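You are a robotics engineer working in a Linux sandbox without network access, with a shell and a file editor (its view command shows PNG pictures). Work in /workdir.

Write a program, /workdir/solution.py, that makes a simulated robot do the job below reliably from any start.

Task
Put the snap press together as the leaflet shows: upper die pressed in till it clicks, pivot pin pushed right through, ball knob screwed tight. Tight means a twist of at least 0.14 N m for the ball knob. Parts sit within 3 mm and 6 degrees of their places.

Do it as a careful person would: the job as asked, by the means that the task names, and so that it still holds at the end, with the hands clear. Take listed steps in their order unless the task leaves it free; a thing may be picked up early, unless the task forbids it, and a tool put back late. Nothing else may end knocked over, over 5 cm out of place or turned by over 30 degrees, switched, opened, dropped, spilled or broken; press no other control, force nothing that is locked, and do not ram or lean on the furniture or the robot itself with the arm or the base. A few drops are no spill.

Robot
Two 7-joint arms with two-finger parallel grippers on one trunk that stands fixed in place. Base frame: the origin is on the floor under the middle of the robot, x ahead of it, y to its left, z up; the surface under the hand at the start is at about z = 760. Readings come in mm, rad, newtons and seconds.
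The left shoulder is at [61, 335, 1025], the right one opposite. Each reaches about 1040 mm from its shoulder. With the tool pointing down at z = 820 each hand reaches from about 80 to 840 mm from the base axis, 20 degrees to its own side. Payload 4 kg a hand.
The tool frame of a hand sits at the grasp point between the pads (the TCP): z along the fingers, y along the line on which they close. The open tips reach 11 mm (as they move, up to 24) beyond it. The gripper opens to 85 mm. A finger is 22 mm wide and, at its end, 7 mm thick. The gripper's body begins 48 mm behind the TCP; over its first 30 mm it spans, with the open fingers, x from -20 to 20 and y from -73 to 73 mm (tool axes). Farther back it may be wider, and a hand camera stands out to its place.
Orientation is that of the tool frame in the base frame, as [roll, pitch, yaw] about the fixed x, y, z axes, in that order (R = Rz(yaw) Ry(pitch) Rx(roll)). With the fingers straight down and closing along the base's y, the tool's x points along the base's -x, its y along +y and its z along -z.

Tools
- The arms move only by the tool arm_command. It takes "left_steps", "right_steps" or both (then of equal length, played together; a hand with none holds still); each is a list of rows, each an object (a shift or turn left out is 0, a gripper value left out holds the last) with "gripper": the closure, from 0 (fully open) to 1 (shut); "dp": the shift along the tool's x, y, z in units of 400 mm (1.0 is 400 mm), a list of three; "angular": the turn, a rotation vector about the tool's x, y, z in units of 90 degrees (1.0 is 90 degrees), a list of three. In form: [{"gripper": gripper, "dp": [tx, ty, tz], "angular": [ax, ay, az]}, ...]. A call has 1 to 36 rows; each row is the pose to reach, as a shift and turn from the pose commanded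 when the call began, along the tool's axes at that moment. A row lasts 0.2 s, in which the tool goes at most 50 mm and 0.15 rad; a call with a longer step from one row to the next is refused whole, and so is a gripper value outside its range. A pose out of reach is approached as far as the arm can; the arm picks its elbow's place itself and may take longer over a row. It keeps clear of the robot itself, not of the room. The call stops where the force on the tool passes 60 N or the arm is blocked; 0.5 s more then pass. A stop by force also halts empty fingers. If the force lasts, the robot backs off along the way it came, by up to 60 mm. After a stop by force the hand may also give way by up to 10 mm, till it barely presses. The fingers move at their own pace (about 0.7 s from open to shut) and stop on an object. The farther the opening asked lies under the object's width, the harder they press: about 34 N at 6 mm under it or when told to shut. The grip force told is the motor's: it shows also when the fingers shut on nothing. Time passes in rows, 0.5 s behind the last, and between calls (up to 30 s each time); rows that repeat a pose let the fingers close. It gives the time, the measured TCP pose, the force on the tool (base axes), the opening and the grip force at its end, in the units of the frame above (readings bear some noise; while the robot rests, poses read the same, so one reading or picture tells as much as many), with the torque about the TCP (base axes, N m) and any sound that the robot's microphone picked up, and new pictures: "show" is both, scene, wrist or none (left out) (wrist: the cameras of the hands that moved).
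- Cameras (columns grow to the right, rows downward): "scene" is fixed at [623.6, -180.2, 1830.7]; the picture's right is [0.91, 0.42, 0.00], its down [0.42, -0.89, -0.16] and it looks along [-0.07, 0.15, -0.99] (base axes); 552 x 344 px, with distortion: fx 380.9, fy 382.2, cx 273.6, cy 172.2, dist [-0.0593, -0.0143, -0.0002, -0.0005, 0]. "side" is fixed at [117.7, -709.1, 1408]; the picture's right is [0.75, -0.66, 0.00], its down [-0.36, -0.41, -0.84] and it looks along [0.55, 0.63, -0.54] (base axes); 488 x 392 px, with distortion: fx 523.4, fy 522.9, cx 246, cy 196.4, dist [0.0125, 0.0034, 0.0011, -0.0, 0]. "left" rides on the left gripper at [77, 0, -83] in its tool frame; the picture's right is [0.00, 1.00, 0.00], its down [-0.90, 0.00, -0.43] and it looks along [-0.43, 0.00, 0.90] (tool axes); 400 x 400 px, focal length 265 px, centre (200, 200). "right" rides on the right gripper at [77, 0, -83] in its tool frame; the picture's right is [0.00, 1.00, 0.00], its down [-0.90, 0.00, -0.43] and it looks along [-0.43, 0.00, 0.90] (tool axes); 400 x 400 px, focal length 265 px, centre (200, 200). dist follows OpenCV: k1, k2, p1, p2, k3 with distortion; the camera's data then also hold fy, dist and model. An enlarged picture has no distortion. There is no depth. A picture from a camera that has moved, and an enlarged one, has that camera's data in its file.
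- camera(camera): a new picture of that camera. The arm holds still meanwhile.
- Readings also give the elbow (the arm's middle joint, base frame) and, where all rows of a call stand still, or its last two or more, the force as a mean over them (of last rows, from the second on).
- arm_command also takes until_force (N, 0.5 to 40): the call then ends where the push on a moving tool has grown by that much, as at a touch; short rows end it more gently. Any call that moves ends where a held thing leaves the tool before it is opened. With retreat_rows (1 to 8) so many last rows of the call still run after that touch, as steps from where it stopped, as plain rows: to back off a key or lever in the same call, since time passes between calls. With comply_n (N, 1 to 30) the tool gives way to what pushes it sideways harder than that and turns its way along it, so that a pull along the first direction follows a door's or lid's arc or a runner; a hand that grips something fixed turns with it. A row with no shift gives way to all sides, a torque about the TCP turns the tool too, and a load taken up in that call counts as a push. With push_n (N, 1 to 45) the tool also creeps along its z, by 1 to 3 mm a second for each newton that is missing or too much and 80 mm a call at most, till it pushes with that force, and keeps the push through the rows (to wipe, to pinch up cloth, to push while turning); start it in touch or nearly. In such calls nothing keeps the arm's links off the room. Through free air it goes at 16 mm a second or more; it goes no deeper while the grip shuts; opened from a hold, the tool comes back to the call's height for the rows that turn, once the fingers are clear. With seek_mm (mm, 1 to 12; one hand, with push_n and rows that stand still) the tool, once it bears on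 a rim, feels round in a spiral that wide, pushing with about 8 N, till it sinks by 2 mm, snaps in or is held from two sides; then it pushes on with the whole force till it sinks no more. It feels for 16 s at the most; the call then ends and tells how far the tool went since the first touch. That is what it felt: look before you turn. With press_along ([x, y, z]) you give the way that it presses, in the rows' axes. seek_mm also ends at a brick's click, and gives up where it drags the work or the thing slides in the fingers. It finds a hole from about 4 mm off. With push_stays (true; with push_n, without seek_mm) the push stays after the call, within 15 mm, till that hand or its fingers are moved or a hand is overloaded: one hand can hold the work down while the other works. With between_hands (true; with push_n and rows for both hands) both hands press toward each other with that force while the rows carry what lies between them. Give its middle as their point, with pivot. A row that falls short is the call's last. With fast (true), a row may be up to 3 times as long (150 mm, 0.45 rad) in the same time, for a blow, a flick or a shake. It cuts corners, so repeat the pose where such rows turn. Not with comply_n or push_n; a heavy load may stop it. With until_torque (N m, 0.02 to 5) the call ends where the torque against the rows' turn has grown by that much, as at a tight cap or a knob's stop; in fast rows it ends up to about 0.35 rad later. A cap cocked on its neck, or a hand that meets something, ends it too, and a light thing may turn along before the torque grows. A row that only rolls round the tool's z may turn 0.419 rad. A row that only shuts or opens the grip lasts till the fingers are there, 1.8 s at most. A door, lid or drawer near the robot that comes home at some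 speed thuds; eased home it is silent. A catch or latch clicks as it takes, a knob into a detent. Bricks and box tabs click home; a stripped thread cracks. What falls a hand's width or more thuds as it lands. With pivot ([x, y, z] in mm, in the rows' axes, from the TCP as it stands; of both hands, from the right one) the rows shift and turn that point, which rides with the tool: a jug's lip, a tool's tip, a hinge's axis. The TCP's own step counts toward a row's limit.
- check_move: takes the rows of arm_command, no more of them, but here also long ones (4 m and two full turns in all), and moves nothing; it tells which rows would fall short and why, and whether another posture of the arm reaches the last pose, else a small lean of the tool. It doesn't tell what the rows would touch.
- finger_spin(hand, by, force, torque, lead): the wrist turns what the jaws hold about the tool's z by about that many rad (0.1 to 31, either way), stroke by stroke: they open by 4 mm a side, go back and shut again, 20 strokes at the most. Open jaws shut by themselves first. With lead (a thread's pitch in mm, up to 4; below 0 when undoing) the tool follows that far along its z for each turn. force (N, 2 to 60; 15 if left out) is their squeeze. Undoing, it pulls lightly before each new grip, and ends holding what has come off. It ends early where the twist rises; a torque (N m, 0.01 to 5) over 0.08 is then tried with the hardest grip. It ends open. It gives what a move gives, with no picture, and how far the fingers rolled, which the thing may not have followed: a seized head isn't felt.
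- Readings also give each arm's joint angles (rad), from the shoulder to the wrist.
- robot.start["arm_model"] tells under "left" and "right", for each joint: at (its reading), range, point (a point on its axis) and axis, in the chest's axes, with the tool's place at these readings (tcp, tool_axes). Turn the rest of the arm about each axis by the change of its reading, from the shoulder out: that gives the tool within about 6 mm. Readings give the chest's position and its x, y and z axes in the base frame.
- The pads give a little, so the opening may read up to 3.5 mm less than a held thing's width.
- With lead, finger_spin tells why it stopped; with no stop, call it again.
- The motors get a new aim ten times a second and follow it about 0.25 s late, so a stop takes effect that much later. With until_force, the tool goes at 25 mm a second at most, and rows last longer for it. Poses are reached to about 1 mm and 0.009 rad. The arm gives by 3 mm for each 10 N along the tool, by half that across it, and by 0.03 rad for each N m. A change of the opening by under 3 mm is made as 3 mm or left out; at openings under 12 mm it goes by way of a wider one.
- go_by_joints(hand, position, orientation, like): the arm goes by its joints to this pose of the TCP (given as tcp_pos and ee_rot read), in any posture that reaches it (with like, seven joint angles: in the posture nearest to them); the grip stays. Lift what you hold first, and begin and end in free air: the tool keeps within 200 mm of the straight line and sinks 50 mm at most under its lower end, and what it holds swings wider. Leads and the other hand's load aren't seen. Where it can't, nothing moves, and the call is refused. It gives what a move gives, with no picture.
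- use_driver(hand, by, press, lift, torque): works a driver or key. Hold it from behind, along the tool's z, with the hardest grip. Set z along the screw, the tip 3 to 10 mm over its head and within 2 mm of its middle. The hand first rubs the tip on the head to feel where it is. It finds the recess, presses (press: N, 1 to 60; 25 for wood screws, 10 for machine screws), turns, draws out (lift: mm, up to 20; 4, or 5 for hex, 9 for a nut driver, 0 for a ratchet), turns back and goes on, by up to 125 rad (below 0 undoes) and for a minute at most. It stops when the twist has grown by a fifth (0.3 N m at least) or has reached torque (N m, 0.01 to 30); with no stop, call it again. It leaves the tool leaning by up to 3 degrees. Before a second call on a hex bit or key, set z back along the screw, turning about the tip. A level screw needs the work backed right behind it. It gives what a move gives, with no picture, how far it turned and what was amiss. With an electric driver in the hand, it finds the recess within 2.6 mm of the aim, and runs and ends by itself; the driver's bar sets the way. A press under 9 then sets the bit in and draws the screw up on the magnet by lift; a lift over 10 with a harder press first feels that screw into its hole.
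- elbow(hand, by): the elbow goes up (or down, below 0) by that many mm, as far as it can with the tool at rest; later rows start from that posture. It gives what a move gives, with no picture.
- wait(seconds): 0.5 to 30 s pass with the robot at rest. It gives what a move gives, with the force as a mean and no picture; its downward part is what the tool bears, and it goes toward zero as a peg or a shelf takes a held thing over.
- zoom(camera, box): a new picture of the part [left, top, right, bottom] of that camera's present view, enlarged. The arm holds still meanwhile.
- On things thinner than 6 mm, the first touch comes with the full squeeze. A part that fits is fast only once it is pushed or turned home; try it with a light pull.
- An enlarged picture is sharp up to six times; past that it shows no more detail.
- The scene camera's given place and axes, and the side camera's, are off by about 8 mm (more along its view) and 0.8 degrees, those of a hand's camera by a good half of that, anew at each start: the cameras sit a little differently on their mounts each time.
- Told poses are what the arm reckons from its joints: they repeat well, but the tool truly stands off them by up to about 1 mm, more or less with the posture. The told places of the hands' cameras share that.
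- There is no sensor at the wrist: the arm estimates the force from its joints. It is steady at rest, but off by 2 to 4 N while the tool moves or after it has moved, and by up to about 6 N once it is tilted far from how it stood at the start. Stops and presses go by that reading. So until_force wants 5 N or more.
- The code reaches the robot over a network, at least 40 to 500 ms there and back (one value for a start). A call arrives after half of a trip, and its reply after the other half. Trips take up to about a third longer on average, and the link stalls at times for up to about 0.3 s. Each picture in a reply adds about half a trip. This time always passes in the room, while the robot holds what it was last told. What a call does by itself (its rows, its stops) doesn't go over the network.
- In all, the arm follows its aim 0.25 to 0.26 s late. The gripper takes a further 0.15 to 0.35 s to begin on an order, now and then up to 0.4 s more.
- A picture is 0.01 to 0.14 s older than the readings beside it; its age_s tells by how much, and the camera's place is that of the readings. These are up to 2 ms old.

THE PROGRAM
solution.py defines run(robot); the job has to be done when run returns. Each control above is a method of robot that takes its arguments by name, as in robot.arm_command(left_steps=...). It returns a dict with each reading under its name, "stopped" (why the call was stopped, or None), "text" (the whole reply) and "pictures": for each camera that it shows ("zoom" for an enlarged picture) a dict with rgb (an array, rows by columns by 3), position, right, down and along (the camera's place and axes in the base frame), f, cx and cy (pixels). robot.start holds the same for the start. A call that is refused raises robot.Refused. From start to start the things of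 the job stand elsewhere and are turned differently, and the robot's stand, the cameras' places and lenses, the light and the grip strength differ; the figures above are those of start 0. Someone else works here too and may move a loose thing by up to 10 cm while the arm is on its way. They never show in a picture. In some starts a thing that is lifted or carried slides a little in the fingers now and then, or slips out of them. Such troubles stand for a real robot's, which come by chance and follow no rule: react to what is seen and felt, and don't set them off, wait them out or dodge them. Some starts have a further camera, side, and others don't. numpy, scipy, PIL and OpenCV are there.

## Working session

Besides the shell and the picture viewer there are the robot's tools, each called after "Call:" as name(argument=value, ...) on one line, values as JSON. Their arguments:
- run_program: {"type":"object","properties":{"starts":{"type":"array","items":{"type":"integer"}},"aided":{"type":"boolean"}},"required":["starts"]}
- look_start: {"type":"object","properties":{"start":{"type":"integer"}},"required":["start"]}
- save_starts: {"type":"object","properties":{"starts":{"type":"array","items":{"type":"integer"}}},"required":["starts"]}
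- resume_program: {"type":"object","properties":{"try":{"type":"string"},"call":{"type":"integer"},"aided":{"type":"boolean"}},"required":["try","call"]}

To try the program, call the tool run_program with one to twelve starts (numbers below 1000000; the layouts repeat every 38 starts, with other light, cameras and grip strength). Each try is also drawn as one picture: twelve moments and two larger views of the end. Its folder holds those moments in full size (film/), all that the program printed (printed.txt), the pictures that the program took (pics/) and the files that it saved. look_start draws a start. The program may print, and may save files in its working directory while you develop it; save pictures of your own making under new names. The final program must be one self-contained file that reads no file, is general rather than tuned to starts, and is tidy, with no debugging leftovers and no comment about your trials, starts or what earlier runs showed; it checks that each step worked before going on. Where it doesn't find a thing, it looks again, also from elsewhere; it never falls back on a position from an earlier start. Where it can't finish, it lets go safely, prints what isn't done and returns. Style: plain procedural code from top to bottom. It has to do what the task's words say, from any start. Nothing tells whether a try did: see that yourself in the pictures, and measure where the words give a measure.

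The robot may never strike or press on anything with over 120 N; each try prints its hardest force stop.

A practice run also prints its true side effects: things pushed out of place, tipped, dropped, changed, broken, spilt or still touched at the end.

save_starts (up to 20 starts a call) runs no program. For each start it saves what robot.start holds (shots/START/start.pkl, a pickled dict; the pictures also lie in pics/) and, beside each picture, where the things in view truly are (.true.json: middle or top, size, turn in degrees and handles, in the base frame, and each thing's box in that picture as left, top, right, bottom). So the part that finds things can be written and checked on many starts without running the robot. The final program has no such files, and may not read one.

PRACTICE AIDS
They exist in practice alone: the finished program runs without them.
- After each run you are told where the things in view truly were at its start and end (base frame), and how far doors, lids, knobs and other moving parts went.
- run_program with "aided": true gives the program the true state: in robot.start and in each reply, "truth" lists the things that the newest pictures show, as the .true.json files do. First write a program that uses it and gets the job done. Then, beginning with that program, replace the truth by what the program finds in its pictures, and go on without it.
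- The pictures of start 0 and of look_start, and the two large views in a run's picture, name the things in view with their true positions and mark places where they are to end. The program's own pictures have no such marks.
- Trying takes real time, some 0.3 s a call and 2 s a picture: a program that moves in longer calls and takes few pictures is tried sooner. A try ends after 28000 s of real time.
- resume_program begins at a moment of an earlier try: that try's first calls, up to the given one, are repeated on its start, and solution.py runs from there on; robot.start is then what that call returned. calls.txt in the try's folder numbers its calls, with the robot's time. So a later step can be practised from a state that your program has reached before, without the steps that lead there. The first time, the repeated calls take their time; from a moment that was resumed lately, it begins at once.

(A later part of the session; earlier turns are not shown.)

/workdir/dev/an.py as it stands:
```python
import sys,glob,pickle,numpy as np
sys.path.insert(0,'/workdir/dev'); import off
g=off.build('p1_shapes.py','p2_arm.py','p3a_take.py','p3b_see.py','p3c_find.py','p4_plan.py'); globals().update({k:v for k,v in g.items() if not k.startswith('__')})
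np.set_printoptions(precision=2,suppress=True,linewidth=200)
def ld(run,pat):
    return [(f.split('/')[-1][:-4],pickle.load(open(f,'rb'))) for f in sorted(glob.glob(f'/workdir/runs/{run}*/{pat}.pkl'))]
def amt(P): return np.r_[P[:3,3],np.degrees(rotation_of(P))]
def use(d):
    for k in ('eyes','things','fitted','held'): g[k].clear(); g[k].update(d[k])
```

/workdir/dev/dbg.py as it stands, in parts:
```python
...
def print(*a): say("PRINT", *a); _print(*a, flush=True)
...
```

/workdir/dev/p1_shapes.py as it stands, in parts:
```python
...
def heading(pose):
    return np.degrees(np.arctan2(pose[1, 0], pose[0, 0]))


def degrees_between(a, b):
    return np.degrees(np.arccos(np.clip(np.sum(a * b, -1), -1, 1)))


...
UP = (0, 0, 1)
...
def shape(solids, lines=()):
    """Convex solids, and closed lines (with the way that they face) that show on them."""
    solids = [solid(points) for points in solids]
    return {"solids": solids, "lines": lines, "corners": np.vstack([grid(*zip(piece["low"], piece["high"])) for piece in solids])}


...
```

Call:
run_program(starts=[50,51,52,53,54,55,56,57,76,79], aided=true)

```text
start 50: the program ran to its end; ended at 2421 s after 1406 calls; force stops 0; side effects: none; picture: runs/034_start50/film.png
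truly, at the start (base frame, mm): snap press frame middle [670.0, 8.0, 872.0], turned 42.0 degrees; lower die middle [582.0, 157.0, 786.0], turned -55.0 degrees; return spring middle [535.0, -103.0, 776.0], turned 145.0 degrees; square ram middle [556.0, 194.0, 812.0], turned -55.0 degrees; press lever middle [763.0, -239.0, 777.0], turned 47.0 degrees; pivot pin middle [741.0, -92.0, 778.0], turned -66.0 degrees; upper die middle [394.0, 213.0, 772.0], turned -28.0 degrees; ball knob middle [608.0, 120.0, 804.0], turned -55.0 degrees; lever rest middle [598.0, -212.0, 768.0], turned -63.0 degrees; die rack middle [582.0, 157.0, 779.0], turned -55.0 degrees; snap press leaflet middle [753.0, 331.0, 893.0], turned -64.0 degrees; pin cradle middle [749.0, -90.0, 769.0], turned -66.0 degrees
truly, at the end (base frame, mm): snap press frame middle [665.0, 14.0, 872.0], turned 37.0 degrees; lower die middle [641.0, -4.0, 801.0], turned -72.0 degrees; return spring middle [641.0, -4.0, 928.0], turned 97.0 degrees; square ram middle [641.0, -4.0, 910.0], turned -53.0 degrees; press lever middle [638.0, -2.0, 974.0], turned 35.0 degrees; pivot pin middle [712.0, 44.0, 968.0], turned 35.0 degrees; upper die middle [641.0, -4.0, 860.0], turned -63.0 degrees; ball knob middle [557.0, -58.0, 997.0], turned 100.0 degrees
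spring: the fingers missed the spring
upper die: the upper die slipped out of the fingers
knob: the knob slipped out of the fingers
tightening: the fingers lost the knob
tightening: the fingers lost the knob
tightening: the fingers lost the knob
tightening: the fingers lost the knob
tightening: the fingers lost the knob
tightening: the right arm found no way
tightening: the right arm found no way
Not done: tightening the knob.

start 51: the program ran to its end; ended at 1619 s after 880 calls; force stops 0; side effects: none; picture: runs/034_start51/film.png
truly, at the start (base frame, mm): snap press frame middle [676.0, -90.0, 872.0], turned -87.0 degrees; lower die middle [759.0, 158.0, 786.0], turned -94.0 degrees; return spring middle [586.0, 178.0, 776.0], turned 46.0 degrees; square ram middle [763.0, 203.0, 812.0], turned -94.0 degrees; press lever middle [405.0, -191.0, 768.0], turned 64.0 degrees; pivot pin middle [701.0, -276.0, 778.0], turned -69.0 degrees; upper die middle [642.0, 72.0, 772.0], turned -127.0 degrees; ball knob middle [756.0, 113.0, 804.0], turned -94.0 degrees; lever rest middle [473.0, -222.0, 768.0], turned -108.0 degrees
truly, at the end (base frame, mm): snap press frame middle [676.0, -90.0, 872.0], turned -88.0 degrees; lower die middle [675.0, -60.0, 801.0], turned -100.0 degrees; return spring middle [675.0, -59.0, 928.0], turned -26.0 degrees; square ram middle [675.0, -60.0, 910.0], turned -87.0 degrees; press lever middle [675.0, -58.0, 974.0], turned -88.0 degrees; pivot pin middle [675.0, -145.0, 968.0], turned -90.0 degrees; upper die middle [675.0, -60.0, 860.0], turned 102.0 degrees; ball knob middle [672.0, 40.0, 997.0], turned 179.0 degrees; interfacing sheet middle [662.0, -713.0, 760.0], its own corners [[809.0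, -939.0, 760.0], [906.0, -612.0, 760.0], [522.0, -494.0, 760.0], [425.0, -822.0, 761.0]], 100% lying open
lower die: the fingers met something on their way to the lower die
The press is put together.

start 52: the program ran to its end; ended at 2114 s after 1186 calls; force stops 0; side effects: none; picture: runs/034_start52/film.png
truly, at the start (base frame, mm): snap press frame middle [571.0, -111.0, 872.0], turned 53.0 degrees; lower die middle [635.0, 139.0, 786.0], turned -101.0 degrees; return spring middle [393.0, -90.0, 776.0], turned 43.0 degrees; square ram middle [643.0, 183.0, 812.0], turned -101.0 degrees; press lever middle [294.0, -350.0, 777.0], turned 80.0 degrees; pivot pin middle [487.0, -291.0, 778.0], turned -107.0 degrees; upper die middle [617.0, 34.0, 772.0], turned -109.0 degrees; ball knob middle [626.0, 95.0, 804.0], turned -101.0 degrees; lever rest middle [373.0, -272.0, 768.0], turned -108.0 degrees; pin cradle middle [495.0, -294.0, 769.0], turned -107.0 degrees; die rack middle [635.0, 139.0, 779.0], turned -101.0 degrees
truly, at the end (base frame, mm): snap press frame middle [567.0, -108.0, 872.0], turned 50.0 degrees; lower die middle [548.0, -131.0, 801.0], turned -177.0 degrees; return spring middle [549.0, -130.0, 928.0], turned 21.0 degrees; square ram middle [548.0, -131.0, 910.0], turned 140.0 degrees; press lever middle [549.0, -134.0, 974.0], turned 52.0 degrees; pivot pin middle [605.0, -67.0, 968.0], turned 50.0 degrees; upper die middle [548.0, -130.0, 860.0], turned 138.0 degrees; ball knob middle [713.0, -80.0, 777.0], turned -128.0 degrees; interfacing sheet middle [562.0, -763.0, 760.0], its own corners [[709.0, -989.0, 760.0], [806.0, -662.0, 760.0], [422.0, -544.0, 760.0], [325.0, -872.0, 761.0]], 100%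 lying open
lower die: the fingers missed the lower die
lower die: the right arm was stopped on its way
ram: the ram slipped out of the fingers
ram: the ram slipped out of the fingers
knob: no hand can take the knob where it is
knob: no hand can take the knob where it is
knob: no hand can take the knob where it is
knob: no hand can take the knob where it is
knob: no hand can take the knob where it is
knob: no hand can take the knob where it is
knob: no hand can take the knob where it is
Not done: knob, tightening the knob.

start 53: the program ran to its end; ended at 2510 s after 1425 calls; force stops 0; side effects: none; picture: runs/034_start53/film.png
truly, at the start (base frame, mm): snap press frame middle [648.0, 39.0, 872.0], turned -54.0 degrees; lower die middle [505.0, 261.0, 786.0], turned -44.0 degrees; return spring middle [540.0, -28.0, 776.0], turned -115.0 degrees; square ram middle [473.0, 293.0, 812.0], turned -44.0 degrees; press lever middle [626.0, -198.0, 785.0], turned 131.0 degrees; pivot pin middle [805.0, -98.0, 778.0], turned -51.0 degrees; upper die middle [387.0, 136.0, 772.0], turned -80.0 degrees; ball knob middle [537.0, 230.0, 804.0], turned -44.0 degrees; die rack middle [505.0, 261.0, 779.0], turned -44.0 degrees; lever rest middle [633.0, -239.0, 768.0], turned -41.0 degrees; snap press leaflet middle [738.0, 303.0, 893.0], turned -56.0 degrees
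truly, at the end (base frame, mm): snap press frame middle [648.0, 39.0, 872.0], turned -54.0 degrees; lower die middle [631.0, 64.0, 801.0], turned -117.0 degrees; return spring middle [630.0, 64.0, 928.0], turned -54.0 degrees; square ram middle [630.0, 64.0, 910.0], turned -144.0 degrees; press lever middle [629.0, 64.0, 974.0], turned -54.0 degrees; pivot pin middle [678.0, -7.0, 968.0], turned -55.0 degrees; upper die middle [630.0, 64.0, 860.0], turned -93.0 degrees; ball knob middle [571.0, 143.0, 997.0], turned -148.0 degrees
lower die: the fingers missed the lower die
lever: the lever didn't go in
tightening: the fingers lost the knob
The press is put together.

start 54: the program ran to its end; ended at 2005 s after 1084 calls; force stops 0; side effects: none; picture: runs/034_start54/film.png
truly, at the start (base frame, mm): snap press frame middle [663.0, -32.0, 872.0], turned 72.0 degrees; lower die middle [731.0, 266.0, 786.0], turned -89.0 degrees; return spring middle [533.0, 20.0, 776.0], turned 76.0 degrees; square ram middle [730.0, 310.0, 812.0], turned -89.0 degrees; press lever middle [467.0, -238.0, 785.0], turned 125.0 degrees; pivot pin middle [504.0, -86.0, 778.0], turned -106.0 degrees; upper die middle [622.0, 184.0, 772.0], turned -85.0 degrees; ball knob middle [732.0, 221.0, 804.0], turned -89.0 degrees; lever rest middle [461.0, -220.0, 768.0], turned -112.0 degrees; pin cradle middle [512.0, -89.0, 769.0], turned -106.0 degrees
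truly, at the end (base frame, mm): snap press frame middle [662.0, -32.0, 872.0], turned 72.0 degrees; lower die middle [653.0, -60.0, 801.0], turned -44.0 degrees; return spring middle [653.0, -60.0, 928.0], turned -5.0 degrees; square ram middle [653.0, -61.0, 910.0], turned 162.0 degrees; press lever middle [651.0, -63.0, 974.0], turned 71.0 degrees; pivot pin middle [682.0, 19.0, 968.0], turned 71.0 degrees; upper die middle [653.0, -61.0, 860.0], turned -158.0 degrees; ball knob middle [619.0, -156.0, 997.0], turned -153.0 degrees; interfacing sheet middle [662.0, -663.0, 760.0], its own corners [[809.0, -889.0, 760.0], [906.0, -562.0, 760.0], [522.0, -444.0, 760.0], [425.0, -772.0, 761.0]], 100% lying open
spring: the spring is no longer where it was
The press is put together.

start 55: the program ran to its end; ended at 2295 s after 1242 calls; force stops 0; side effects: none; picture: runs/034_start55/film.png
truly, at the start (base frame, mm): snap press frame middle [668.0, -139.0, 872.0], turned 30.0 degrees; lower die middle [707.0, 134.0, 775.0], turned -86.0 degrees; return spring middle [554.0, 84.0, 776.0], turned 39.0 degrees; square ram middle [768.0, 147.0, 812.0], turned -108.0 degrees; press lever middle [509.0, -289.0, 785.0], turned 90.0 degrees; pivot pin middle [588.0, -325.0, 778.0], turned -109.0 degrees; upper die middle [632.0, 120.0, 772.0], turned -109.0 degrees; ball knob middle [740.0, 61.0, 804.0], turned -108.0 degrees; lever rest middle [506.0, -327.0, 768.0], turned -93.0 degrees; pin cradle middle [596.0, -328.0, 769.0], turned -109.0 degrees
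truly, at the end (base frame, mm): snap press frame middle [777.0, -309.0, 794.0], turned 43.0 degrees; lower die middle [708.0, -274.0, 771.0], turned -45.0 degrees; return spring middle [798.0, -377.0, 781.0], turned 27.0 degrees; square ram middle [786.0, -364.0, 786.0], turned 133.0 degrees; press lever middle [509.0, -289.0, 785.0], turned 90.0 degrees; pivot pin middle [588.0, -325.0, 778.0], turned -109.0 degrees; upper die middle [632.0, 120.0, 772.0], turned -109.0 degrees; ball knob middle [740.0, 61.0, 804.0], turned -108.0 degrees; interfacing sheet middle [662.0, -763.0, 760.0], its own corners [[809.0, -989.0, 760.0], [906.0, -662.0, 760.0], [522.0, -544.0, 760.0], [425.0, -872.0, 761.0]], 100% lying open; lever rest middle [506.0, -327.0, 768.0], turned -93.0 degrees
lower die: the lower die slipped out of the fingers
ram: the ram isn't in its place
ram: the spring isn't in its place
spring: the spring was not found
spring: the spring was not found
spring: the spring was not found
spring: the spring was not found
spring: the spring was not found
spring: the spring was not found
solution.py:955: RuntimeWarning: overflow encountered in multiply
  gaps[level, k] = (5 * cv2.distanceTransform(blank.astype(np.uint8), cv2.DIST_L2, 3) + 0.5).clip(0, 255)
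spring: the frame isn't where it was
Not done: spring, ram, upper die, lever, pin, knob, tightening the knob.

start 56: the program ran to its end; ended at 1614 s after 917 calls; force stops 0; side effects: none; picture: runs/034_start56/film.png
truly, at the start (base frame, mm): snap press frame middle [509.0, -96.0, 872.0], turned -91.0 degrees; lower die middle [660.0, 102.0, 786.0], turned -101.0 degrees; return spring middle [553.0, 240.0, 776.0], turned -139.0 degrees; square ram middle [669.0, 146.0, 812.0], turned -101.0 degrees; press lever middle [328.0, -284.0, 768.0], turned -99.0 degrees; pivot pin middle [515.0, -261.0, 778.0], turned -88.0 degrees; upper die middle [579.0, 92.0, 772.0], turned -140.0 degrees; ball knob middle [652.0, 58.0, 804.0], turned -101.0 degrees; pin cradle middle [524.0, -261.0, 769.0], turned -88.0 degrees; lever rest middle [403.0, -305.0, 768.0], turned -107.0 degrees
truly, at the end (base frame, mm): snap press frame middle [509.0, -96.0, 872.0], turned -91.0 degrees; lower die middle [509.0, -66.0, 801.0], turned -120.0 degrees; return spring middle [509.0, -66.0, 928.0], turned 131.0 degrees; square ram middle [510.0, -67.0, 910.0], turned 178.0 degrees; press lever middle [328.0, -284.0, 768.0], turned -99.0 degrees; pivot pin middle [515.0, -261.0, 778.0], turned -88.0 degrees; upper die middle [579.0, 92.0, 772.0], turned -140.0 degrees; ball knob middle [652.0, 57.0, 804.0], turned -100.0 degrees; interfacing sheet middle [562.0, -763.0, 760.0], its own corners [[708.0, -989.0, 760.0], [805.0, -662.0, 760.0], [422.0, -545.0, 760.0], [325.0, -872.0, 761.0]], 100% lying open; lever rest middle [403.0, -305.0, 768.0], turned -107.0 degrees
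upper die: the upper die was not found
upper die: the upper die was not found
upper die: the upper die was not found
upper die: the upper die was not found
upper die: the upper die was not found
upper die: the upper die was not found
upper die: the upper die was not found
Not done: upper die, lever, pin, knob, tightening the knob.

start 57: the program ran to its end; ended at 2365 s after 1405 calls; force stops 0; side effects: none; picture: runs/034_start57/film.png
truly, at the start (base frame, mm): snap press frame middle [467.0, -26.0, 872.0], turned -83.0 degrees; lower die middle [620.0, 153.0, 775.0], turned 167.0 degrees; return spring middle [513.0, -191.0, 776.0], turned -62.0 degrees; square ram middle [668.0, 192.0, 812.0], turned -90.0 degrees; press lever middle [401.0, -302.0, 785.0], turned -81.0 degrees; pivot pin middle [566.0, -330.0, 778.0], turned -70.0 degrees; upper die middle [506.0, 178.0, 772.0], turned -115.0 degrees; ball knob middle [669.0, 102.0, 804.0], turned -90.0 degrees; lever rest middle [404.0, -318.0, 768.0], turned -81.0 degrees; pin cradle middle [575.0, -328.0, 769.0], turned -70.0 degrees; die rack middle [669.0, 147.0, 779.0], turned -90.0 degrees
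truly, at the end (base frame, mm): snap press frame middle [467.0, -25.0, 872.0], turned -83.0 degrees; lower die middle [463.0, 4.0, 801.0], turned -29.0 degrees; return spring middle [463.0, 5.0, 928.0], turned -7.0 degrees; square ram middle [463.0, 5.0, 910.0], turned -173.0 degrees; press lever middle [463.0, 8.0, 974.0], turned -83.0 degrees; pivot pin middle [470.0, -80.0, 968.0], turned -83.0 degrees; upper die middle [463.0, 5.0, 860.0], turned 64.0 degrees; ball knob middle [451.0, 105.0, 997.0], turned -113.0 degrees; interfacing sheet middle [562.0, -763.0, 760.0], its own corners [[709.0, -989.0, 760.0], [806.0, -662.0, 760.0], [422.0, -544.0, 760.0], [325.0, -872.0, 761.0]], 100% lying open; lever rest middle [403.0, -318.0, 768.0], turned -81.0 degrees
lower die: the lower die slipped out of the fingers
lower die: the lower die slipped out of the fingers
lever: the lever isn't in its place
lever: the lever isn't in its place
pin: the pin didn't go in
The press is put together.

start 76: the program ran to its end; ended at 1922 s after 924 calls; force stops 0; side effects: none; picture: runs/034_start76/film.png
truly, at the start (base frame, mm): snap press frame middle [634.0, -166.0, 872.0], turned 126.0 degrees; lower die middle [656.0, 89.0, 775.0], turned 101.0 degrees; return spring middle [482.0, -17.0, 776.0], turned -118.0 degrees; square ram middle [718.0, 97.0, 812.0], turned -108.0 degrees; press lever middle [468.0, -221.0, 785.0], turned -88.0 degrees; pivot pin middle [651.0, -334.0, 778.0], turned -131.0 degrees; upper die middle [579.0, 84.0, 772.0], turned -133.0 degrees; ball knob middle [690.0, 11.0, 804.0], turned -108.0 degrees; lever rest middle [469.0, -238.0, 768.0], turned -88.0 degrees; pin cradle middle [657.0, -340.0, 769.0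], turned -130.0 degrees
truly, at the end (base frame, mm): snap press frame middle [634.0, -166.0, 872.0], turned 126.0 degrees; lower die middle [652.0, -190.0, 801.0], turned -161.0 degrees; return spring middle [653.0, -191.0, 928.0], turned -6.0 degrees; square ram middle [652.0, -190.0, 910.0], turned -144.0 degrees; press lever middle [654.0, -192.0, 974.0], turned 126.0 degrees; pivot pin middle [643.0, -328.0, 779.0], turned -140.0 degrees; upper die middle [652.0, -190.0, 860.0], turned -42.0 degrees; ball knob middle [690.0, 11.0, 804.0], turned -108.0 degrees; interfacing sheet middle [612.0, -813.0, 760.0], its own corners [[759.0, -1039.0, 760.0], [856.0, -712.0, 760.0], [472.0, -594.0, 760.0], [375.0, -922.0, 761.0]], 100% lying open
upper die: the upper die didn't go in
pin: the pin slipped out of the fingers
pin: no hand can take the pin where it is
pin: no hand can take the pin where it is
pin: no hand can take the pin where it is
pin: no hand can take the pin where it is
pin: no hand can take the pin where it is
pin: no hand can take the pin where it is
Not done: pin, knob, tightening the knob.

start 79: the program ran to its end; ended at 3630 s after 2207 calls; force stops 0; side effects: press rest on the floor; picture: runs/034_start79/film.png
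truly, at the start (base frame, mm): snap press frame middle [587.0, 18.0, 872.0], turned -94.0 degrees; lower die middle [751.0, 199.0, 786.0], turned -86.0 degrees; return spring middle [481.0, -12.0, 776.0], turned -38.0 degrees; square ram middle [748.0, 244.0, 812.0], turned -86.0 degrees; press lever middle [447.0, -216.0, 785.0], turned 62.0 degrees; pivot pin middle [616.0, -181.0, 778.0], turned -85.0 degrees; upper die middle [634.0, 217.0, 772.0], turned -78.0 degrees; ball knob middle [754.0, 154.0, 804.0], turned -86.0 degrees; lever rest middle [459.0, -217.0, 768.0], turned -130.0 degrees
truly, at the end (base frame, mm): snap press frame middle [582.0, 21.0, 872.0], turned -89.0 degrees; lower die middle [582.0, 51.0, 801.0], turned -8.0 degrees; return spring middle [583.0, 52.0, 928.0], turned -145.0 degrees; square ram middle [582.0, 51.0, 910.0], turned -89.0 degrees; press lever middle [582.0, 53.0, 974.0], turned -90.0 degrees; pivot pin middle [580.0, -34.0, 968.0], turned -90.0 degrees; upper die middle [582.0, 51.0, 860.0], turned -160.0 degrees; ball knob middle [582.0, 151.0, 997.0], turned -131.0 degrees; interfacing sheet middle [662.0, -713.0, 760.0], its own corners [[808.0, -939.0, 760.0], [905.0, -612.0, 760.0], [522.0, -495.0, 760.0], [425.0, -822.0, 761.0]], 100% lying open
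ram: the ram slipped out of the fingers
upper die: the upper die is no longer where it was
lever: the lever slipped out of the fingers
lever: the lever didn't go in
pin: the pin didn't go in
pin: the pin didn't go in
tightening: the knob isn't tight
tightening: the knob isn't tight
tightening: the fingers lost the knob
The press is put together.
```

```bash
cd /workdir/runs; cut -c1-230 034_start55/log.txt | head -75
```

```text
[16 94s] v01_survey lea[970  15 892] fra[ 675 -128  872] kno[752  75 778] low[709 144 775] lev[ 521 -280  784] ram[768 157 812] spr[557  91 776] pin[ 599 -315  778] upp[635 129 772] cra[ 606 -317  770] rac[757 115 773] res[ 519 -3
[29 130s] calibrated [ 641.32 -152.13  759.92] 29.9 [0.7  0.85 0.91] truth [668.0, -139.0, 872.0] y30.0 t0 left [-0.64  0.86  4.83 -0.45 -0.28  0.11]
[35 141s] calibrated [ 641.56 -153.53  759.95] 29.9 [0.67 0.85 0.91 0.92 0.8 ] truth [668.0, -139.0, 872.0] y30.0 t0 left [ 0.48  0.11  4.28 -0.4  -0.36  0.13]
[52 176s] calibrated [ 640.94 -154.42  759.91] 30.0 [0.84 0.88 0.79] truth [668.0, -139.0, 872.0] y30.0 t0 right [  1.23  -0.99 -11.93  -0.22  -0.23  -0.18]
[62 194s] calibrated [ 640.79 -154.48  759.86] 29.8 [0.84 0.88 0.78 0.77 0.96] truth [668.0, -139.0, 872.0] y30.0 t0 right [  1.6   -0.84 -12.11  -0.22  -0.31  -0.19]
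[64 224s] v02_survey fra[ 667 -139  872] lea[962   1 893] kno[745  64 778] low[703 133 775] lev[ 510 -294  785] ram[763 146 812] spr[551  82 776] pin[ 587 -326  778] upp[628 119 772] cra[ 595 -328  770] rac[749 103 773] res[ 507 -
[64 224s] ===== lower die
[74 253s]  v03_r_lowerdie [706.6 135.  775.3] z[-0.  0.  1.] sup 0.94 truth [707.0, 134.0, 775.0] y-86.0 t0
[74 255s]  examine lower die [703. 133. 775.] True
[74 258s]  plan left body slope 27 cost 0.8 18
[81 269s]  last_look left lower die [ 0.75  0.66 -0.45]
[89 277s]  grip left lower die 31.9 -> 24.1 [ 1.1 -4.3  1. ]
[91 281s]  STOPPED arm_command stopped in row 5 (left hand): the held thing left the tool; the commanded pose is now the measured one
[91 281s] PRINT lower die: the lower die slipped out of the fingers
[91 281s] ===== recover
[103 305s] ===== lower die
[116 327s]  v04_r_lowerdie [703.8 135.5 775.2] z[-0.  0.  1.] sup 0.94 truth [704.0, 134.0, 775.0] y-92.0 t0
[116 328s]  examine lower die [707. 135. 776.] True
[116 330s]  plan left body slope 28 cost 0.8 18
[128 346s]  last_look left lower die [ 0.75  0.58 -0.37]
[140 357s]  grip left lower die 32.5 -> 24.1 [ 0.6 -3.8  1.2]
[160 398s]  v05_m_lowerdie moved [ 0.32 -0.48 -2.3 ] [-1.  -0.8 -1.6] sup [1.   0.95 0.94] [0.93 0.96 0.87] frame moved [0.6 0.2] 
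[182 432s]  v06_m_lowerdie moved [ 0.48 -0.01 -0.6 ] [-0.2  0.1  0.1] sup [1. 1.] [0.93 0.99] frame moved [0.4 0.3] 
[182 432s]  check lower die -0.61 d[ 0.05 -0.33 -0.61] tilt[0.1 0.2] yaw 0.3 truth [642.0, -154.0, 801.0] y-115.0 t0
[182 432s] ===== spring
[192 449s]  v07_r_spring [553.4  85.5 776.1] z[-0.  0.  1.] sup 0.97 truth [554.0, 84.0, 776.0] y39.0 t0
[192 449s]  examine spring [551.  82. 776.] True
[192 449s]  plan right top slope 89 cost 0.3 14
[204 468s]  last_look right spring [-0.59 -1.05  0.37]
[210 474s]  grip right spring 40.0 -> 31.1 [1.3 1.2 0.2]
[242 542s]  v08_m_spring moved [-1.24 -0.01  0.36] [ 0.3  0.2 -0. ] sup [0.99 0.97 0.62] [0.92 0.77 0.79] frame moved [-0.3 -0.3] 
[264 573s]  v09_m_spring moved [ 0.14  0.83 -0.54] [0.8 0.3 0.1] sup [1.   0.66] [0.92 0.92] frame moved [-0.4  0.1] 
[264 573s]  check spring -0.40 d[ 0.39  0.83 -0.4 ] tilt[ 0.3 -0.8] yaw 0.3 truth [641.0, -153.0, 928.0] y102.0 t0
[264 573s] ===== ram
[275 593s]  v10_r_ram [767.5 148.  812.5] z[-0.  0.  1.] sup 0.88 truth [768.0, 147.0, 812.0] y-108.0 t180
[275 593s]  examine ram [767. 148. 812.] True
[275 594s]  plan left head slope 59 cost 1.2 71
[278 600s]  last_look left ram [-0.   -0.46 -0.41]
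[284 607s]  grip left ram 42.0 -> 32.8 [ 0.  -0.4 -1.1]
[317 668s]  v11_m_ram moved [-0.59  0.02  0.42] [-2.3 -0.7  4.3] sup [0.99 0.9  0.91] [0.93 0.86 0.87] frame moved [0.1 0.2] 
[330 689s]  ease l went 4.7 short 3.88 F [-0.27 -0.88  3.  ]
[336 700s]  ease l went 3.8 short 3.78 F [-0.51 -2.7   2.5 ]
[342 712s]  ease l went 4.2 short 3.53 F [ 0.65 -2.1   2.7 ]
[348 721s]  ease l went 4.8 short 3.52 F [-1.67 -1.92  2.8 ]
[354 730s]  ease l went 3.7 short 3.83 F [-0.92 -2.82  0.2 ]
[360 742s]  ease l went 5.1 short 3.63 F [-2.06 -0.78  0.4 ]
[366 752s]  ease l went 4.6 short 3.70 F [ 0.03 -2.78  3.5 ]
[372 762s]  ease l went 4.0 short 3.63 F [ 0.6  -2.18  2.4 ]
[378 776s]  ease l went 1.3 short 6.35 F [-2.26 -1.93  3.1 ]
[384 791s]  ease l went 1.5 short 6.22 F [-1.75 -2.46  3.9 ]
[390 803s]  ease l went 4.9 short 3.65 F [-1.13 -0.97  1.3 ]
[396 815s]  ease l went 1.8 short 6.24 F [-0.9  -1.79  4.6 ]
[418 860s]  v12_m_ram moved [-0.8   0.03  1.42] [-2.1  0.3  3.9] sup [0.99 0.77 0.76] [0.9  0.82 0.88] frame moved [0.1 0.3] 
[430 880s]  ease l went 4.3 short 4.19 F [ 0.17 -1.71  3.3 ]
[436 890s]  ease l went 4.1 short 3.89 F [-1.85 -2.63  4.9 ]
[442 899s]  ease l went 3.9 short 4.10 F [-0.17 -0.71  3.6 ]
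[448 906s]  ease l went 4.1 short 3.96 F [-1.62 -2.64  1.7 ]
[454 914s]  ease l went 3.9 short 4.10 F [ 1.67 -2.11  4.7 ]
[460 924s]  ease l went 2.6 short 4.30 F [-0.26 -3.08  1.9 ]
[466 933s]  ease l went 4.1 short 4.40 F [ 0.83 -2.78  2.5 ]
[472 943s]  ease l went 5.1 short 3.87 F [-0.04 -1.48  3.1 ]
[478 953s]  ease l went 3.4 short 4.33 F [ 0.93 -1.8   4.6 ]
[484 962s]  ease l went 3.9 short 3.90 F [-1.62 -2.64  1.8 ]
[490 972s]  ease l went 5.2 short 3.83 F [-0.69 -1.22  3.3 ]
[496 984s]  ease l went 4.1 short 4.01 F [ 0.12 -0.99  3.3 ]
[517 1026s]  v13_m_ram moved [-0.36  0.04 -0.07] [-1.8  0.1  2.3] sup [0.98 0.9  0.9 ] [0.96 0.88 0.89] frame moved [-0.2 -0. ] 
[540 1063s]  v14_m_ram None sup [0.08 0.26] [0.51 0.84] frame moved [0. 0.] 
[552 1082s]  v15_m_ram None sup [0.11 0.26 0.38 0.16] [0.51 0.84 0.78 0.77] frame moved [0. 0.] 
[552 1082s] PRINT ram: the ram isn't in its place
[552 1082s] ===== recover
[565 1106s]  v16_m_spring moved [ 0.52 -3.35 -4.38] [ 0.7  1.4 -0. ] sup [0.64 0.69] [0.78 0.83] frame moved [-0.3  0.6] 
[578 1125s]  v17_m_spring moved [ 0.8  -3.02 -4.35] [1.4 1.2 0. ] sup [0.61 0.65 0.67 0.61] [0.78 0.83 0.85 0.8 ] frame moved [-0.2 -0.4] 
[578 1125s] PRINT ram: the spring isn't in its place
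[578 1125s] ===== recover
[597 1156s]  v18_m_lowerdie moved [ 0.89  0.69 -0.12] [ 0.6 -0.5  0. ] sup [0.99 1.  ] [0.95 0.97] frame moved [0.4 0.5] 
```

```bash
cd /workdir/runs; grep -n "upper die" 034_start56/log.txt | cut -c1-200 | head -14; grep survey 034_start56/log.txt | head -3 | cut -c1-300; grep -A12 "===== upper die" 034_start56/log.txt | head -30 | cut -c1-200
```

```text
34:[299 623s] ===== upper die
37:[310 637s]  examine upper die [1068.   -1.  772.] False
38:[310 637s]  examine upper die [1101.  104.  772.] False
42:[318 652s]  examine upper die [ 957. -108.  772.] False
46:[339 687s]  examine upper die [617. -80. 772.] False
51:[356 721s]  examine upper die [ 495. -261.  772.] False
54:[376 755s]  examine upper die [ 530. -262.  771.] False
57:[382 766s] PRINT upper die: the upper die was not found
61:[403 801s] ===== upper die
64:[415 814s]  examine upper die [1067.   -1.  772.] False
65:[415 815s]  examine upper die [1101.  104.  772.] False
69:[424 830s]  examine upper die [ 957. -108.  772.] False
73:[438 854s]  examine upper die [ 499. -259.  772.] False
80:[468 894s]  examine upper die [ 529. -259.  771.] False
[12 87s] v01_survey lea[863  -6 893] fra[508 -94 872] kno[660  53 778] low[665 100 775] lev[ 327 -276  768] ram[670 145 812] spr[556 241 776] pin[581  92 784] upp[ 496 -257  772] rac[663 101 773] res[ 401 -296  768]
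[60 217s] v02_survey fra[509 -96 872] lea[865  -2 892] kno[659  53 778] low[663 101 775] lev[ 330 -281  768] ram[668 146 812] spr[553 240 776] pin[578  93 785] rac[662 102 773] res[ 404 -300  768]
[310 637s]  v12_survey fra[510 -96 872] lea[865  -2 892] kno[652  57 804] lev[ 330 -281  768] pin[578  93 785] rac[662 103 773] res[ 404 -300  768] lower die:NONE spring:NONE ram:NONE
[299 623s] ===== upper die
[310 637s]  v12_survey fra[510 -96 872] lea[865  -2 892] kno[652  57 804] lev[ 330 -281  768] pin[578  93 785] rac[662 103 773] res[ 404 -300  768] lower die:NONE spring:NONE ram:NONE
[310 637s]  novelties [array([1068.,   -1.]), array([1101.,  104.]), array([ 957., -108.])]
[310 637s]  examine upper die [1068.   -1.  772.] False
[310 637s]  examine upper die [1101.  104.  772.] False
[314 646s]  v13_r_upperdie None truth [579.0, 92.0, 772.0] y-140.0 t180
[316 648s]  v14_r_upperdie None truth [579.0, 92.0, 772.0] y-140.0 t180
[318 652s]  v15_r_upperdie None truth [579.0, 92.0, 772.0] y-140.0 t180
[318 652s]  examine upper die [ 957. -108.  772.] False
[325 664s]  v16_r_upperdie None truth [579.0, 92.0, 772.0] y-140.0 t180
[329 670s]  v17_r_upperdie None truth [579.0, 92.0, 772.0] y-140.0 t180
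[339 687s]  v18_r_upperdie None truth [579.0, 92.0, 772.0] y-140.0 t180
[339 687s]  examine upper die [617. -80. 772.] False
--
[403 801s] ===== upper die
[415 814s]  v28_survey fra[509 -96 872] lea[865  -2 892] kno[652  57 804] lev[ 330 -281  768] pin[578  93 785] rac[662 103 773] res[ 404 -300  768] lower die:NONE spring:NONE ram:NONE
[415 814s]  novelties [array([1067.,   -1.]), array([1101.,  104.]), array([ 957., -108.])]
[415 814s]  examine upper die [1067.   -1.  772.] False
[415 815s]  examine upper die [1101.  104.  772.] False
[420 825s]  v29_r_upperdie None truth [579.0, 92.0, 772.0] y-140.0 t180
[422 826s]  v30_r_upperdie None truth [579.0, 92.0, 772.0] y-140.0 t180
[424 830s]  v31_r_upperdie None truth [579.0, 92.0, 772.0] y-140.0 t180
[424 830s]  examine upper die [ 957. -108.  772.] False
[428 837s]  v32_r_upperdie [ 495.1 -260.7  772.2] z[-0. -0.  1.] sup 0.42 truth [579.0, 92.0, 772.0] y-140.0 t180
[431 841s]  v33_r_upperdie [ 502.  -260.8  768.1] z[ 1.   -0.04  0.02] sup 0.59 truth [579.0, 92.0, 772.0] y-140.0 t180
[438 854s]  v34_r_upperdie [ 502.1 -263.5  773.9] z[ 1.   -0.03  0.02] sup 0.45 truth [579.0, 92.0, 772.0] y-140.0 t180
[438 854s]  examine upper die [ 499. -259.  772.] False
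--
[498 939s] ===== upper die
[510 954s]  v44_survey fra[509 -96 872] lea[865  -2 892] kno[652  57 804] lev[ 330 -281  768] pin[578  93 785] rac[662 103 773] res[ 404 -300  768] lower die:NONE spring:NONE ram:NONE
```

```bash
cd /workdir/runs; cat > /workdir/dev/mj.py <<'E'
import sys,cv2,numpy as np
# mj.py width cols files... -> /tmp/a.png
W,cols=int(sys.argv[1]),int(sys.argv[2]); ims=[cv2.imread(f) for f in sys.argv[3:]]
ims=[cv2.resize(i,(W,int(i.shape[0]*W/i.shape[1])),interpolation=cv2.INTER_AREA) for i in ims]
H=max(i.shape[0] for i in ims); ims=[cv2.copyMakeBorder(i,0,H-i.shape[0],0,0,0) for i in ims]
while len(ims)%cols: ims.append(ims[0]*0)
cv2.imwrite('/tmp/a.png',np.vstack([np.hstack(ims[i:i+cols]) for i in range(0,len(ims),cols)]))
E
python3 /workdir/dev/mj.py 1500 1 034_start55/v11_m_ram.jpg 034_start55/v13_m_ram.jpg 034_start55/v15_m_ram.jpg; sed -n 76,100p 034_start55/log.txt | cut -c1-200; sed -n '515,545p' 034_start55/calls.txt | cut -c1-170
```

```text
[597 1156s]  check lower die -0.62 d[ 0.5  -0.17 -0.62] tilt[-0.4 -0.4] yaw 0.4 truth [642.0, -154.0, 801.0] y-115.0 t0
[597 1156s] ===== spring
[603 1166s]  v19_r_spring [ 645.7 -153.4  925.2] z[0.04 0.   1.  ] sup 0.55 truth [645.0, -157.0, 931.0] y87.0 t11
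[608 1180s]  v20_r_spring [ 645.4 -156.4  930. ] z[ 0.12 -0.15  0.98] sup 0.61 truth [645.0, -157.0, 931.0] y87.0 t11
[608 1180s]  examine spring [ 643. -156.  923.] False
[621 1195s]  v21_survey fra[ 667 -139  873] lea[962   1 893] kno[735  61 804] lev[ 510 -294  785] pin[ 587 -326  778] upp[628 119 772] cra[ 595 -328  770] rac[754 106 773] res[ 507 -326  768] ram[ 705
[621 1195s]  novelties [array([ 688., -172.]), array([ 950., -870.]), array([1010., -868.])]
[624 1201s]  v22_r_spring None truth [645.0, -157.0, 931.0] y87.0 t11
[627 1206s]  v23_r_spring None truth [645.0, -157.0, 931.0] y87.0 t11
[636 1223s]  v24_r_spring None truth [645.0, -157.0, 931.0] y87.0 t11
[636 1223s]  examine spring [ 688. -172.  776.] False
[643 1233s]  v25_r_spring None truth [645.0, -157.0, 931.0] y87.0 t11
[648 1241s]  v26_r_spring None truth [645.0, -157.0, 931.0] y87.0 t11
[651 1249s]  v27_r_spring [ 946.  -842.6  778.9] z[ 0.91 -0.2   0.35] sup 0.41 truth [645.0, -157.0, 931.0] y87.0 t11
[651 1249s]  examine spring [ 950. -870.  776.] False
[656 1259s]  v28_r_spring None truth [645.0, -157.0, 931.0] y87.0 t11
[659 1263s]  v29_r_spring None truth [645.0, -157.0, 931.0] y87.0 t11
[664 1274s]  v30_r_spring None truth [645.0, -157.0, 931.0] y87.0 t11
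[664 1274s]  examine spring [1010. -868.  776.] False
[669 1284s]  v31_r_spring None truth [645.0, -157.0, 931.0] y87.0 t11
[671 1288s]  v32_r_spring None truth [645.0, -157.0, 931.0] y87.0 t11
[673 1291s]  v33_r_spring None truth [645.0, -157.0, 931.0] y87.0 t11
[676 1295s]  v34_r_spring None truth [645.0, -157.0, 931.0] y87.0 t11
[682 1304s]  v35_r_spring None truth [645.0, -157.0, 931.0] y87.0 t11
[684 1307s]  v36_r_spring None truth [645.0, -157.0, 931.0] y87.0 t11
515 907.8 s go_by_joints
516 910.0 s go_by_joints
517 910.3 s zoom
518 912.2 s arm_command
519 913.3 s arm_command
520 914.4 s arm_command
521 915.4 s arm_command
522 916.7 s arm_command
523 920.2 s arm_command
524 921.2 s arm_command
525 922.2 s arm_command
526 923.2 s arm_command
527 924.2 s arm_command
528 925.9 s arm_command
529 926.2 s zoom
530 928.7 s go_by_joints
531 930.3 s go_by_joints
532 932.7 s go_by_joints
533 935.2 s go_by_joints
534 937.5 s go_by_joints
535 940.2 s arm_command
536 942.7 s go_by_joints
537 945.0 s go_by_joints
538 947.2 s go_by_joints
539 949.5 s go_by_joints
540 949.8 s zoom
541 953.3 s go_by_joints
542 955.6 s go_by_joints
543 959.0 s go_by_joints
544 959.2 s zoom
545 961.4 s go_by_joints
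```

View /tmp/a.png

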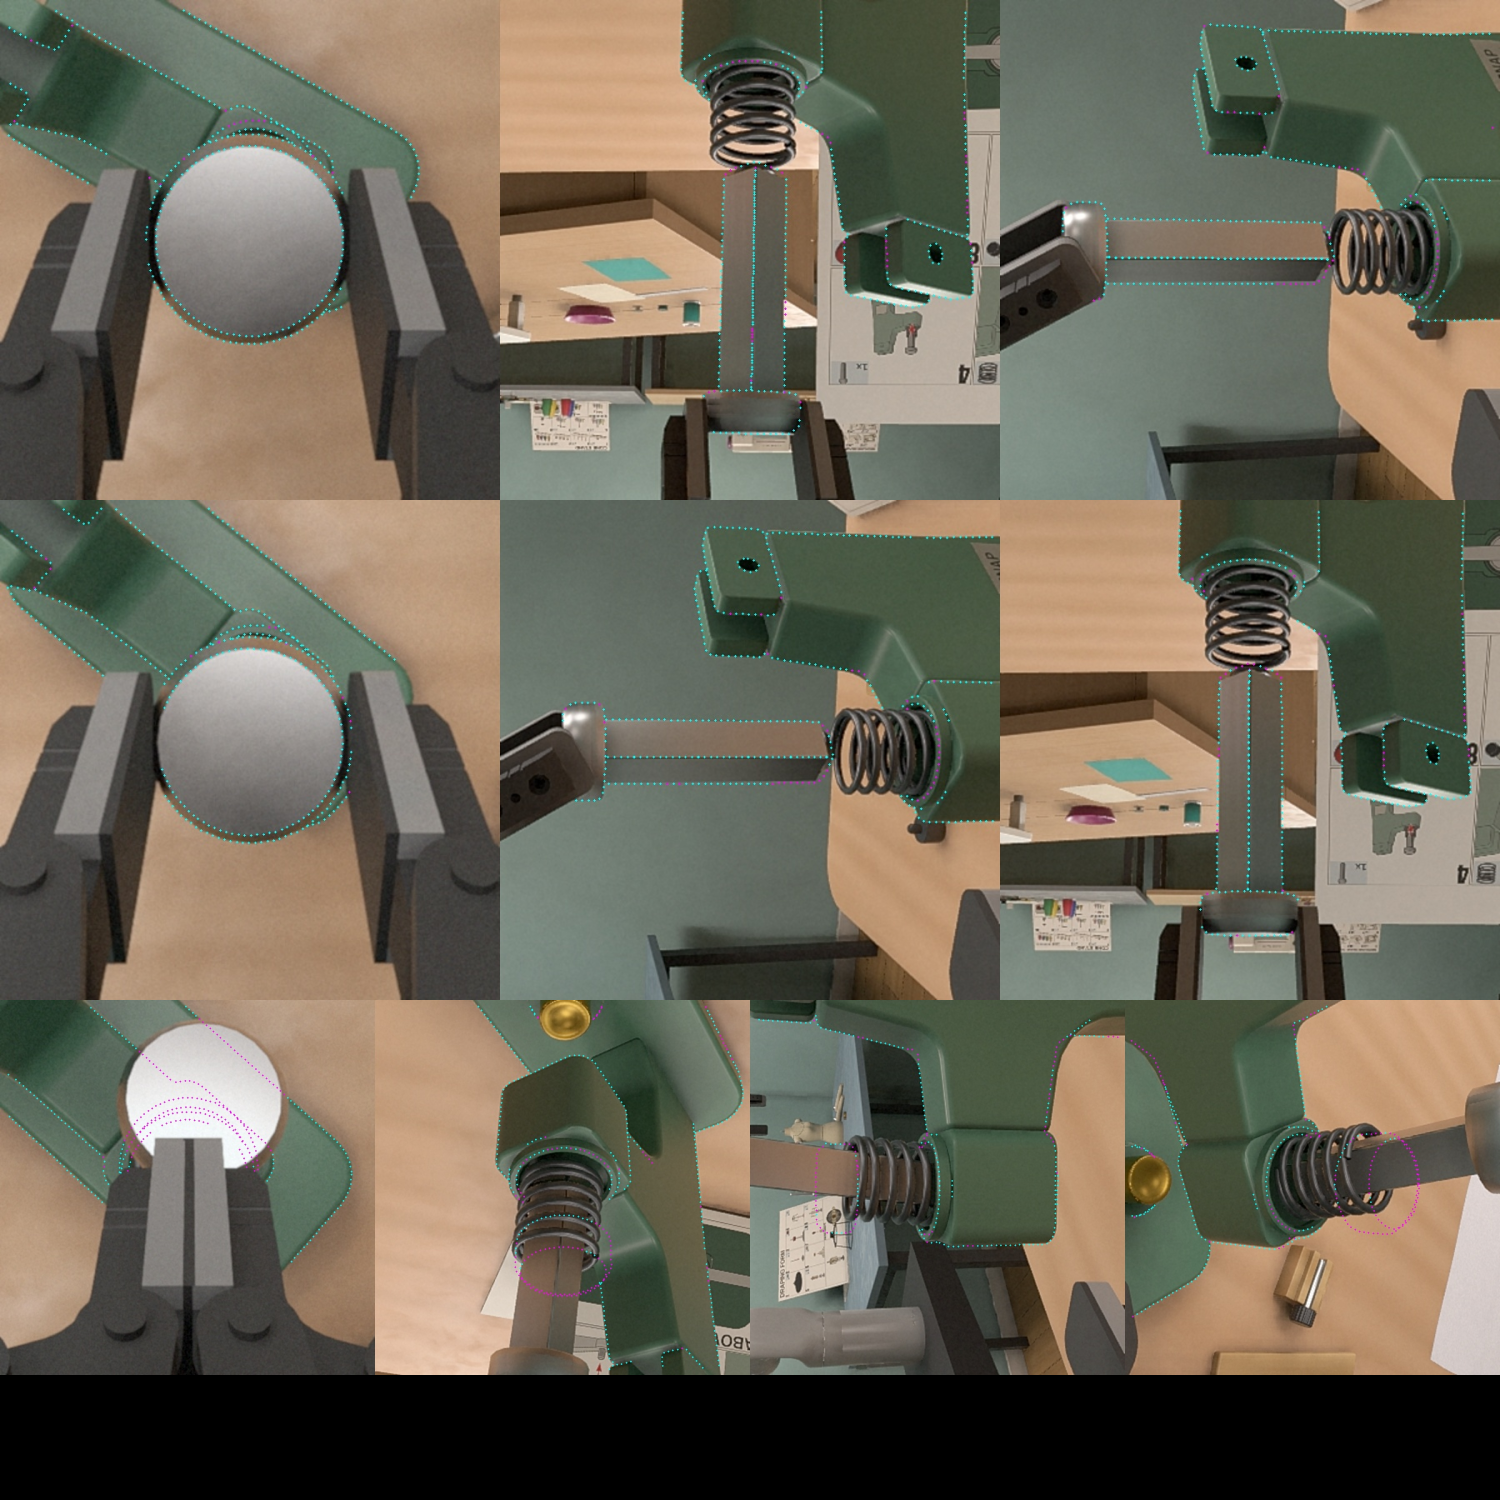

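```bash
cd /workdir/dev; python3 - <<'E'
import sys; sys.path.insert(0,'/workdir/dev')
from an import *
import glob,re
for r in sorted(glob.glob('/workdir/runs/034_start*'))+sorted(glob.glob('/workdir/runs/026_start*')):
    run=r.split('/')[-1]
    log=open(r+('/log.txt' if '034' in run else '/printed.txt')).read()
    for k,d in ld(run,'v*_m_ram'):
        if not d['held']: continue
        h=list(d['held'])[0]; P=d['poses']['ram']; F=d['poses']['frame']; t=d['truth']['ram']; tf=d['truth']['frame']
        w=lambda a:(a+45)%90-45
        after=log.split(k)[1].split('_m_ram')[0]; n=len(re.findall(r'ease . went [\d.-]+ short',after))
        print(run,k,h[0],'slope %d'%np.degrees(np.arcsin(-d['tools'][h][2,2])),'meas yaw-frame %.1f'%w(heading(P)-heading(F)),'true %.0f'%w(t['yaw']-tf['yaw']),'tilt',t['tilt'],'meas tilt %.1f'%degrees_between(P[:3,2],np.array(UP)),'frame yaw err %.1f'%w(heading(F)-tf['yaw']),'jams',n)
E
```

```text
034_start50 v13_m_ram r slope 74 meas yaw-frame -1.7 true -3 tilt 179 meas tilt 0.7 frame yaw err -0.0 jams 12
034_start50 v14_m_ram r slope 74 meas yaw-frame -0.2 true 1 tilt 179 meas tilt 0.9 frame yaw err -0.2 jams 2
034_start51 v11_m_ram l slope 59 meas yaw-frame -0.9 true 0 tilt 180 meas tilt 0.4 frame yaw err -0.4 jams 0
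034_start52 v16_m_ram l slope 60 meas yaw-frame 5.1 true 7 tilt 179 meas tilt 0.7 frame yaw err -0.3 jams 12
034_start52 v17_m_ram l slope 60 meas yaw-frame 6.2 true 8 tilt 179 meas tilt 0.7 frame yaw err -0.3 jams 12
034_start52 v18_m_ram l slope 61 meas yaw-frame 1.4 true 3 tilt 178 meas tilt 1.8 frame yaw err -0.3 jams 5
034_start53 v11_m_ram l slope 75 meas yaw-frame -4.6 true -4 tilt 180 meas tilt 0.5 frame yaw err -0.3 jams 12
034_start53 v12_m_ram l slope 74 meas yaw-frame -4.7 true -3 tilt 179 meas tilt 0.6 frame yaw err 0.2 jams 3
034_start54 v16_m_ram l slope 59 meas yaw-frame 0.6 true 2 tilt 180 meas tilt 0.9 frame yaw err 0.4 jams 1
034_start54 v17_m_ram l slope 60 meas yaw-frame -0.9 true 1 tilt 178 meas tilt 1.8 frame yaw err 0.4 jams 12
034_start54 v18_m_ram l slope 58 meas yaw-frame 0.8 true 2 tilt 180 meas tilt 0.7 frame yaw err 0.4 jams 0
034_start55 v11_m_ram l slope 60 meas yaw-frame -4.8 true -8 tilt 179 meas tilt 1.1 frame yaw err -0.2 jams 12
034_start55 v12_m_ram l slope 59 meas yaw-frame -4.5 true -10 tilt 178 meas tilt 0.6 frame yaw err -0.3 jams 12
034_start55 v13_m_ram l slope 59 meas yaw-frame -2.9 true -6 tilt 180 meas tilt 0.2 frame yaw err -0.3 jams 0
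034_start56 v10_m_ram l slope 74 meas yaw-frame 0.1 true -1 tilt 180 meas tilt 0.1 frame yaw err -0.3 jams 0
034_start57 v14_m_ram l slope 75 meas yaw-frame -1.8 true 0 tilt 179 meas tilt 0.4 frame yaw err 0.3 jams 0
034_start76 v10_m_ram r slope 60 meas yaw-frame -5.6 true -10 tilt 180 meas tilt 2.1 frame yaw err -0.0 jams 1
034_start76 v11_m_ram r slope 61 meas yaw-frame -3.4 true -4 tilt 178 meas tilt 2.2 frame yaw err 0.0 jams 0
034_start76 v18_m_ram r slope 89 meas yaw-frame 0.1 true 0 tilt 180 meas tilt 0.3 frame yaw err 0.1 jams 0
034_start79 v12_m_ram l slope 74 meas yaw-frame -2.1 true -1 tilt 179 meas tilt 0.6 frame yaw err -0.5 jams 12
034_start79 v13_m_ram l slope 74 meas yaw-frame 0.6 true 1 tilt 179 meas tilt 1.2 frame yaw err -0.4 jams 5
026_start38 v10_m_ram r slope 59 meas yaw-frame 1.6 true 0 tilt 179 meas tilt 0.5 frame yaw err -0.1 jams 7
026_start38 v11_m_ram r slope 60 meas yaw-frame -0.2 true -2 tilt 179 meas tilt 0.6 frame yaw err -0.0 jams 1
026_start38 v12_m_ram r slope 60 meas yaw-frame 0.5 true 2 tilt 168 meas tilt 12.2 frame yaw err -0.0 jams 0
026_start38 v19_m_ram r slope 89 meas yaw-frame -0.1 true 0 tilt 180 meas tilt 0.3 frame yaw err -0.1 jams 1
026_start39 v10_m_ram l slope 74 meas yaw-frame -0.6 true -2 tilt 179 meas tilt 0.6 frame yaw err -0.4 jams 2
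026_start39 v14_m_ram l slope 89 meas yaw-frame -0.3 true 0 tilt 180 meas tilt 0.2 frame yaw err -0.2 jams 0
026_start39 v18_m_ram l slope 89 meas yaw-frame -0.7 true 0 tilt 180 meas tilt 0.1 frame yaw err 0.1 jams 1
026_start39 v22_m_ram l slope 89 meas yaw-frame -0.7 true 0 tilt 180 meas tilt 0.1 frame yaw err -0.1 jams 3
026_start41 v10_m_ram l slope 74 meas yaw-frame 0.8 true -1 tilt 179 meas tilt 0.6 frame yaw err -0.4 jams 1
026_start41 v11_m_ram l slope 75 meas yaw-frame 0.5 true -2 tilt 180 meas tilt 0.2 frame yaw err -0.4 jams 7
026_start41 v12_m_ram l slope 75 meas yaw-frame -1.2 true -3 tilt 179 meas tilt 0.9 frame yaw err -0.4 jams 2
026_start41 v19_m_ram r slope 89 meas yaw-frame 0.2 true 0 tilt 180 meas tilt 0.6 frame yaw err -0.1 jams 9
026_start42 v10_m_ram l slope 59 meas yaw-frame 5.4 true 7 tilt 180 meas tilt 0.1 frame yaw err 0.2 jams 0
026_start43 v10_m_ram l slope 60 meas yaw-frame -2.5 true -5 tilt 180 meas tilt 0.6 frame yaw err -0.2 jams 7
026_start43 v11_m_ram l slope 59 meas yaw-frame -1.4 true -3 tilt 179 meas tilt 0.2 frame yaw err -0.1 jams 7
026_start43 v12_m_ram l slope 59 meas yaw-frame -0.5 true -2 tilt 179 meas tilt 0.3 frame yaw err -0.1 jams 0
026_start43 v19_m_ram r slope 89 meas yaw-frame 0.4 true 0 tilt 180 meas tilt 0.3 frame yaw err 0.1 jams 7
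026_start44 v10_m_ram r slope 60 meas yaw-frame -0.3 true 0 tilt 179 meas tilt 0.7 frame yaw err -0.5 jams 7
026_start44 v11_m_ram r slope 59 meas yaw-frame 0.3 true 1 tilt 180 meas tilt 0.4 frame yaw err -0.5 jams 7
026_start44 v12_m_ram r slope 58 meas yaw-frame 0.8 true 1 tilt 180 meas tilt 0.3 frame yaw err -0.3 jams 0
026_start47 v10_m_ram l slope 60 meas yaw-frame -1.2 true -2 tilt 180 meas tilt 1.4 frame yaw err -0.0 jams 7
026_start48 v10_m_ram l slope 60 meas yaw-frame -0.8 true 0 tilt 180 meas tilt 0.6 frame yaw err 0.4 jams 7
026_start48 v11_m_ram l slope 59 meas yaw-frame 0.2 true 1 tilt 180 meas tilt 0.2 frame yaw err 0.4 jams 7
026_start48 v12_m_ram l slope 60 meas yaw-frame -0.1 true 1 tilt 179 meas tilt 1.0 frame yaw err 0.3 jams 7
026_start48 v14_m_ram l slope 61 meas yaw-frame -0.4 true 1 tilt 178 meas tilt 1.5 frame yaw err 0.3 jams 2Traceback (most recent call last):
  File "<stdin>", line 9, in <module>
KeyError: 'ram'
```

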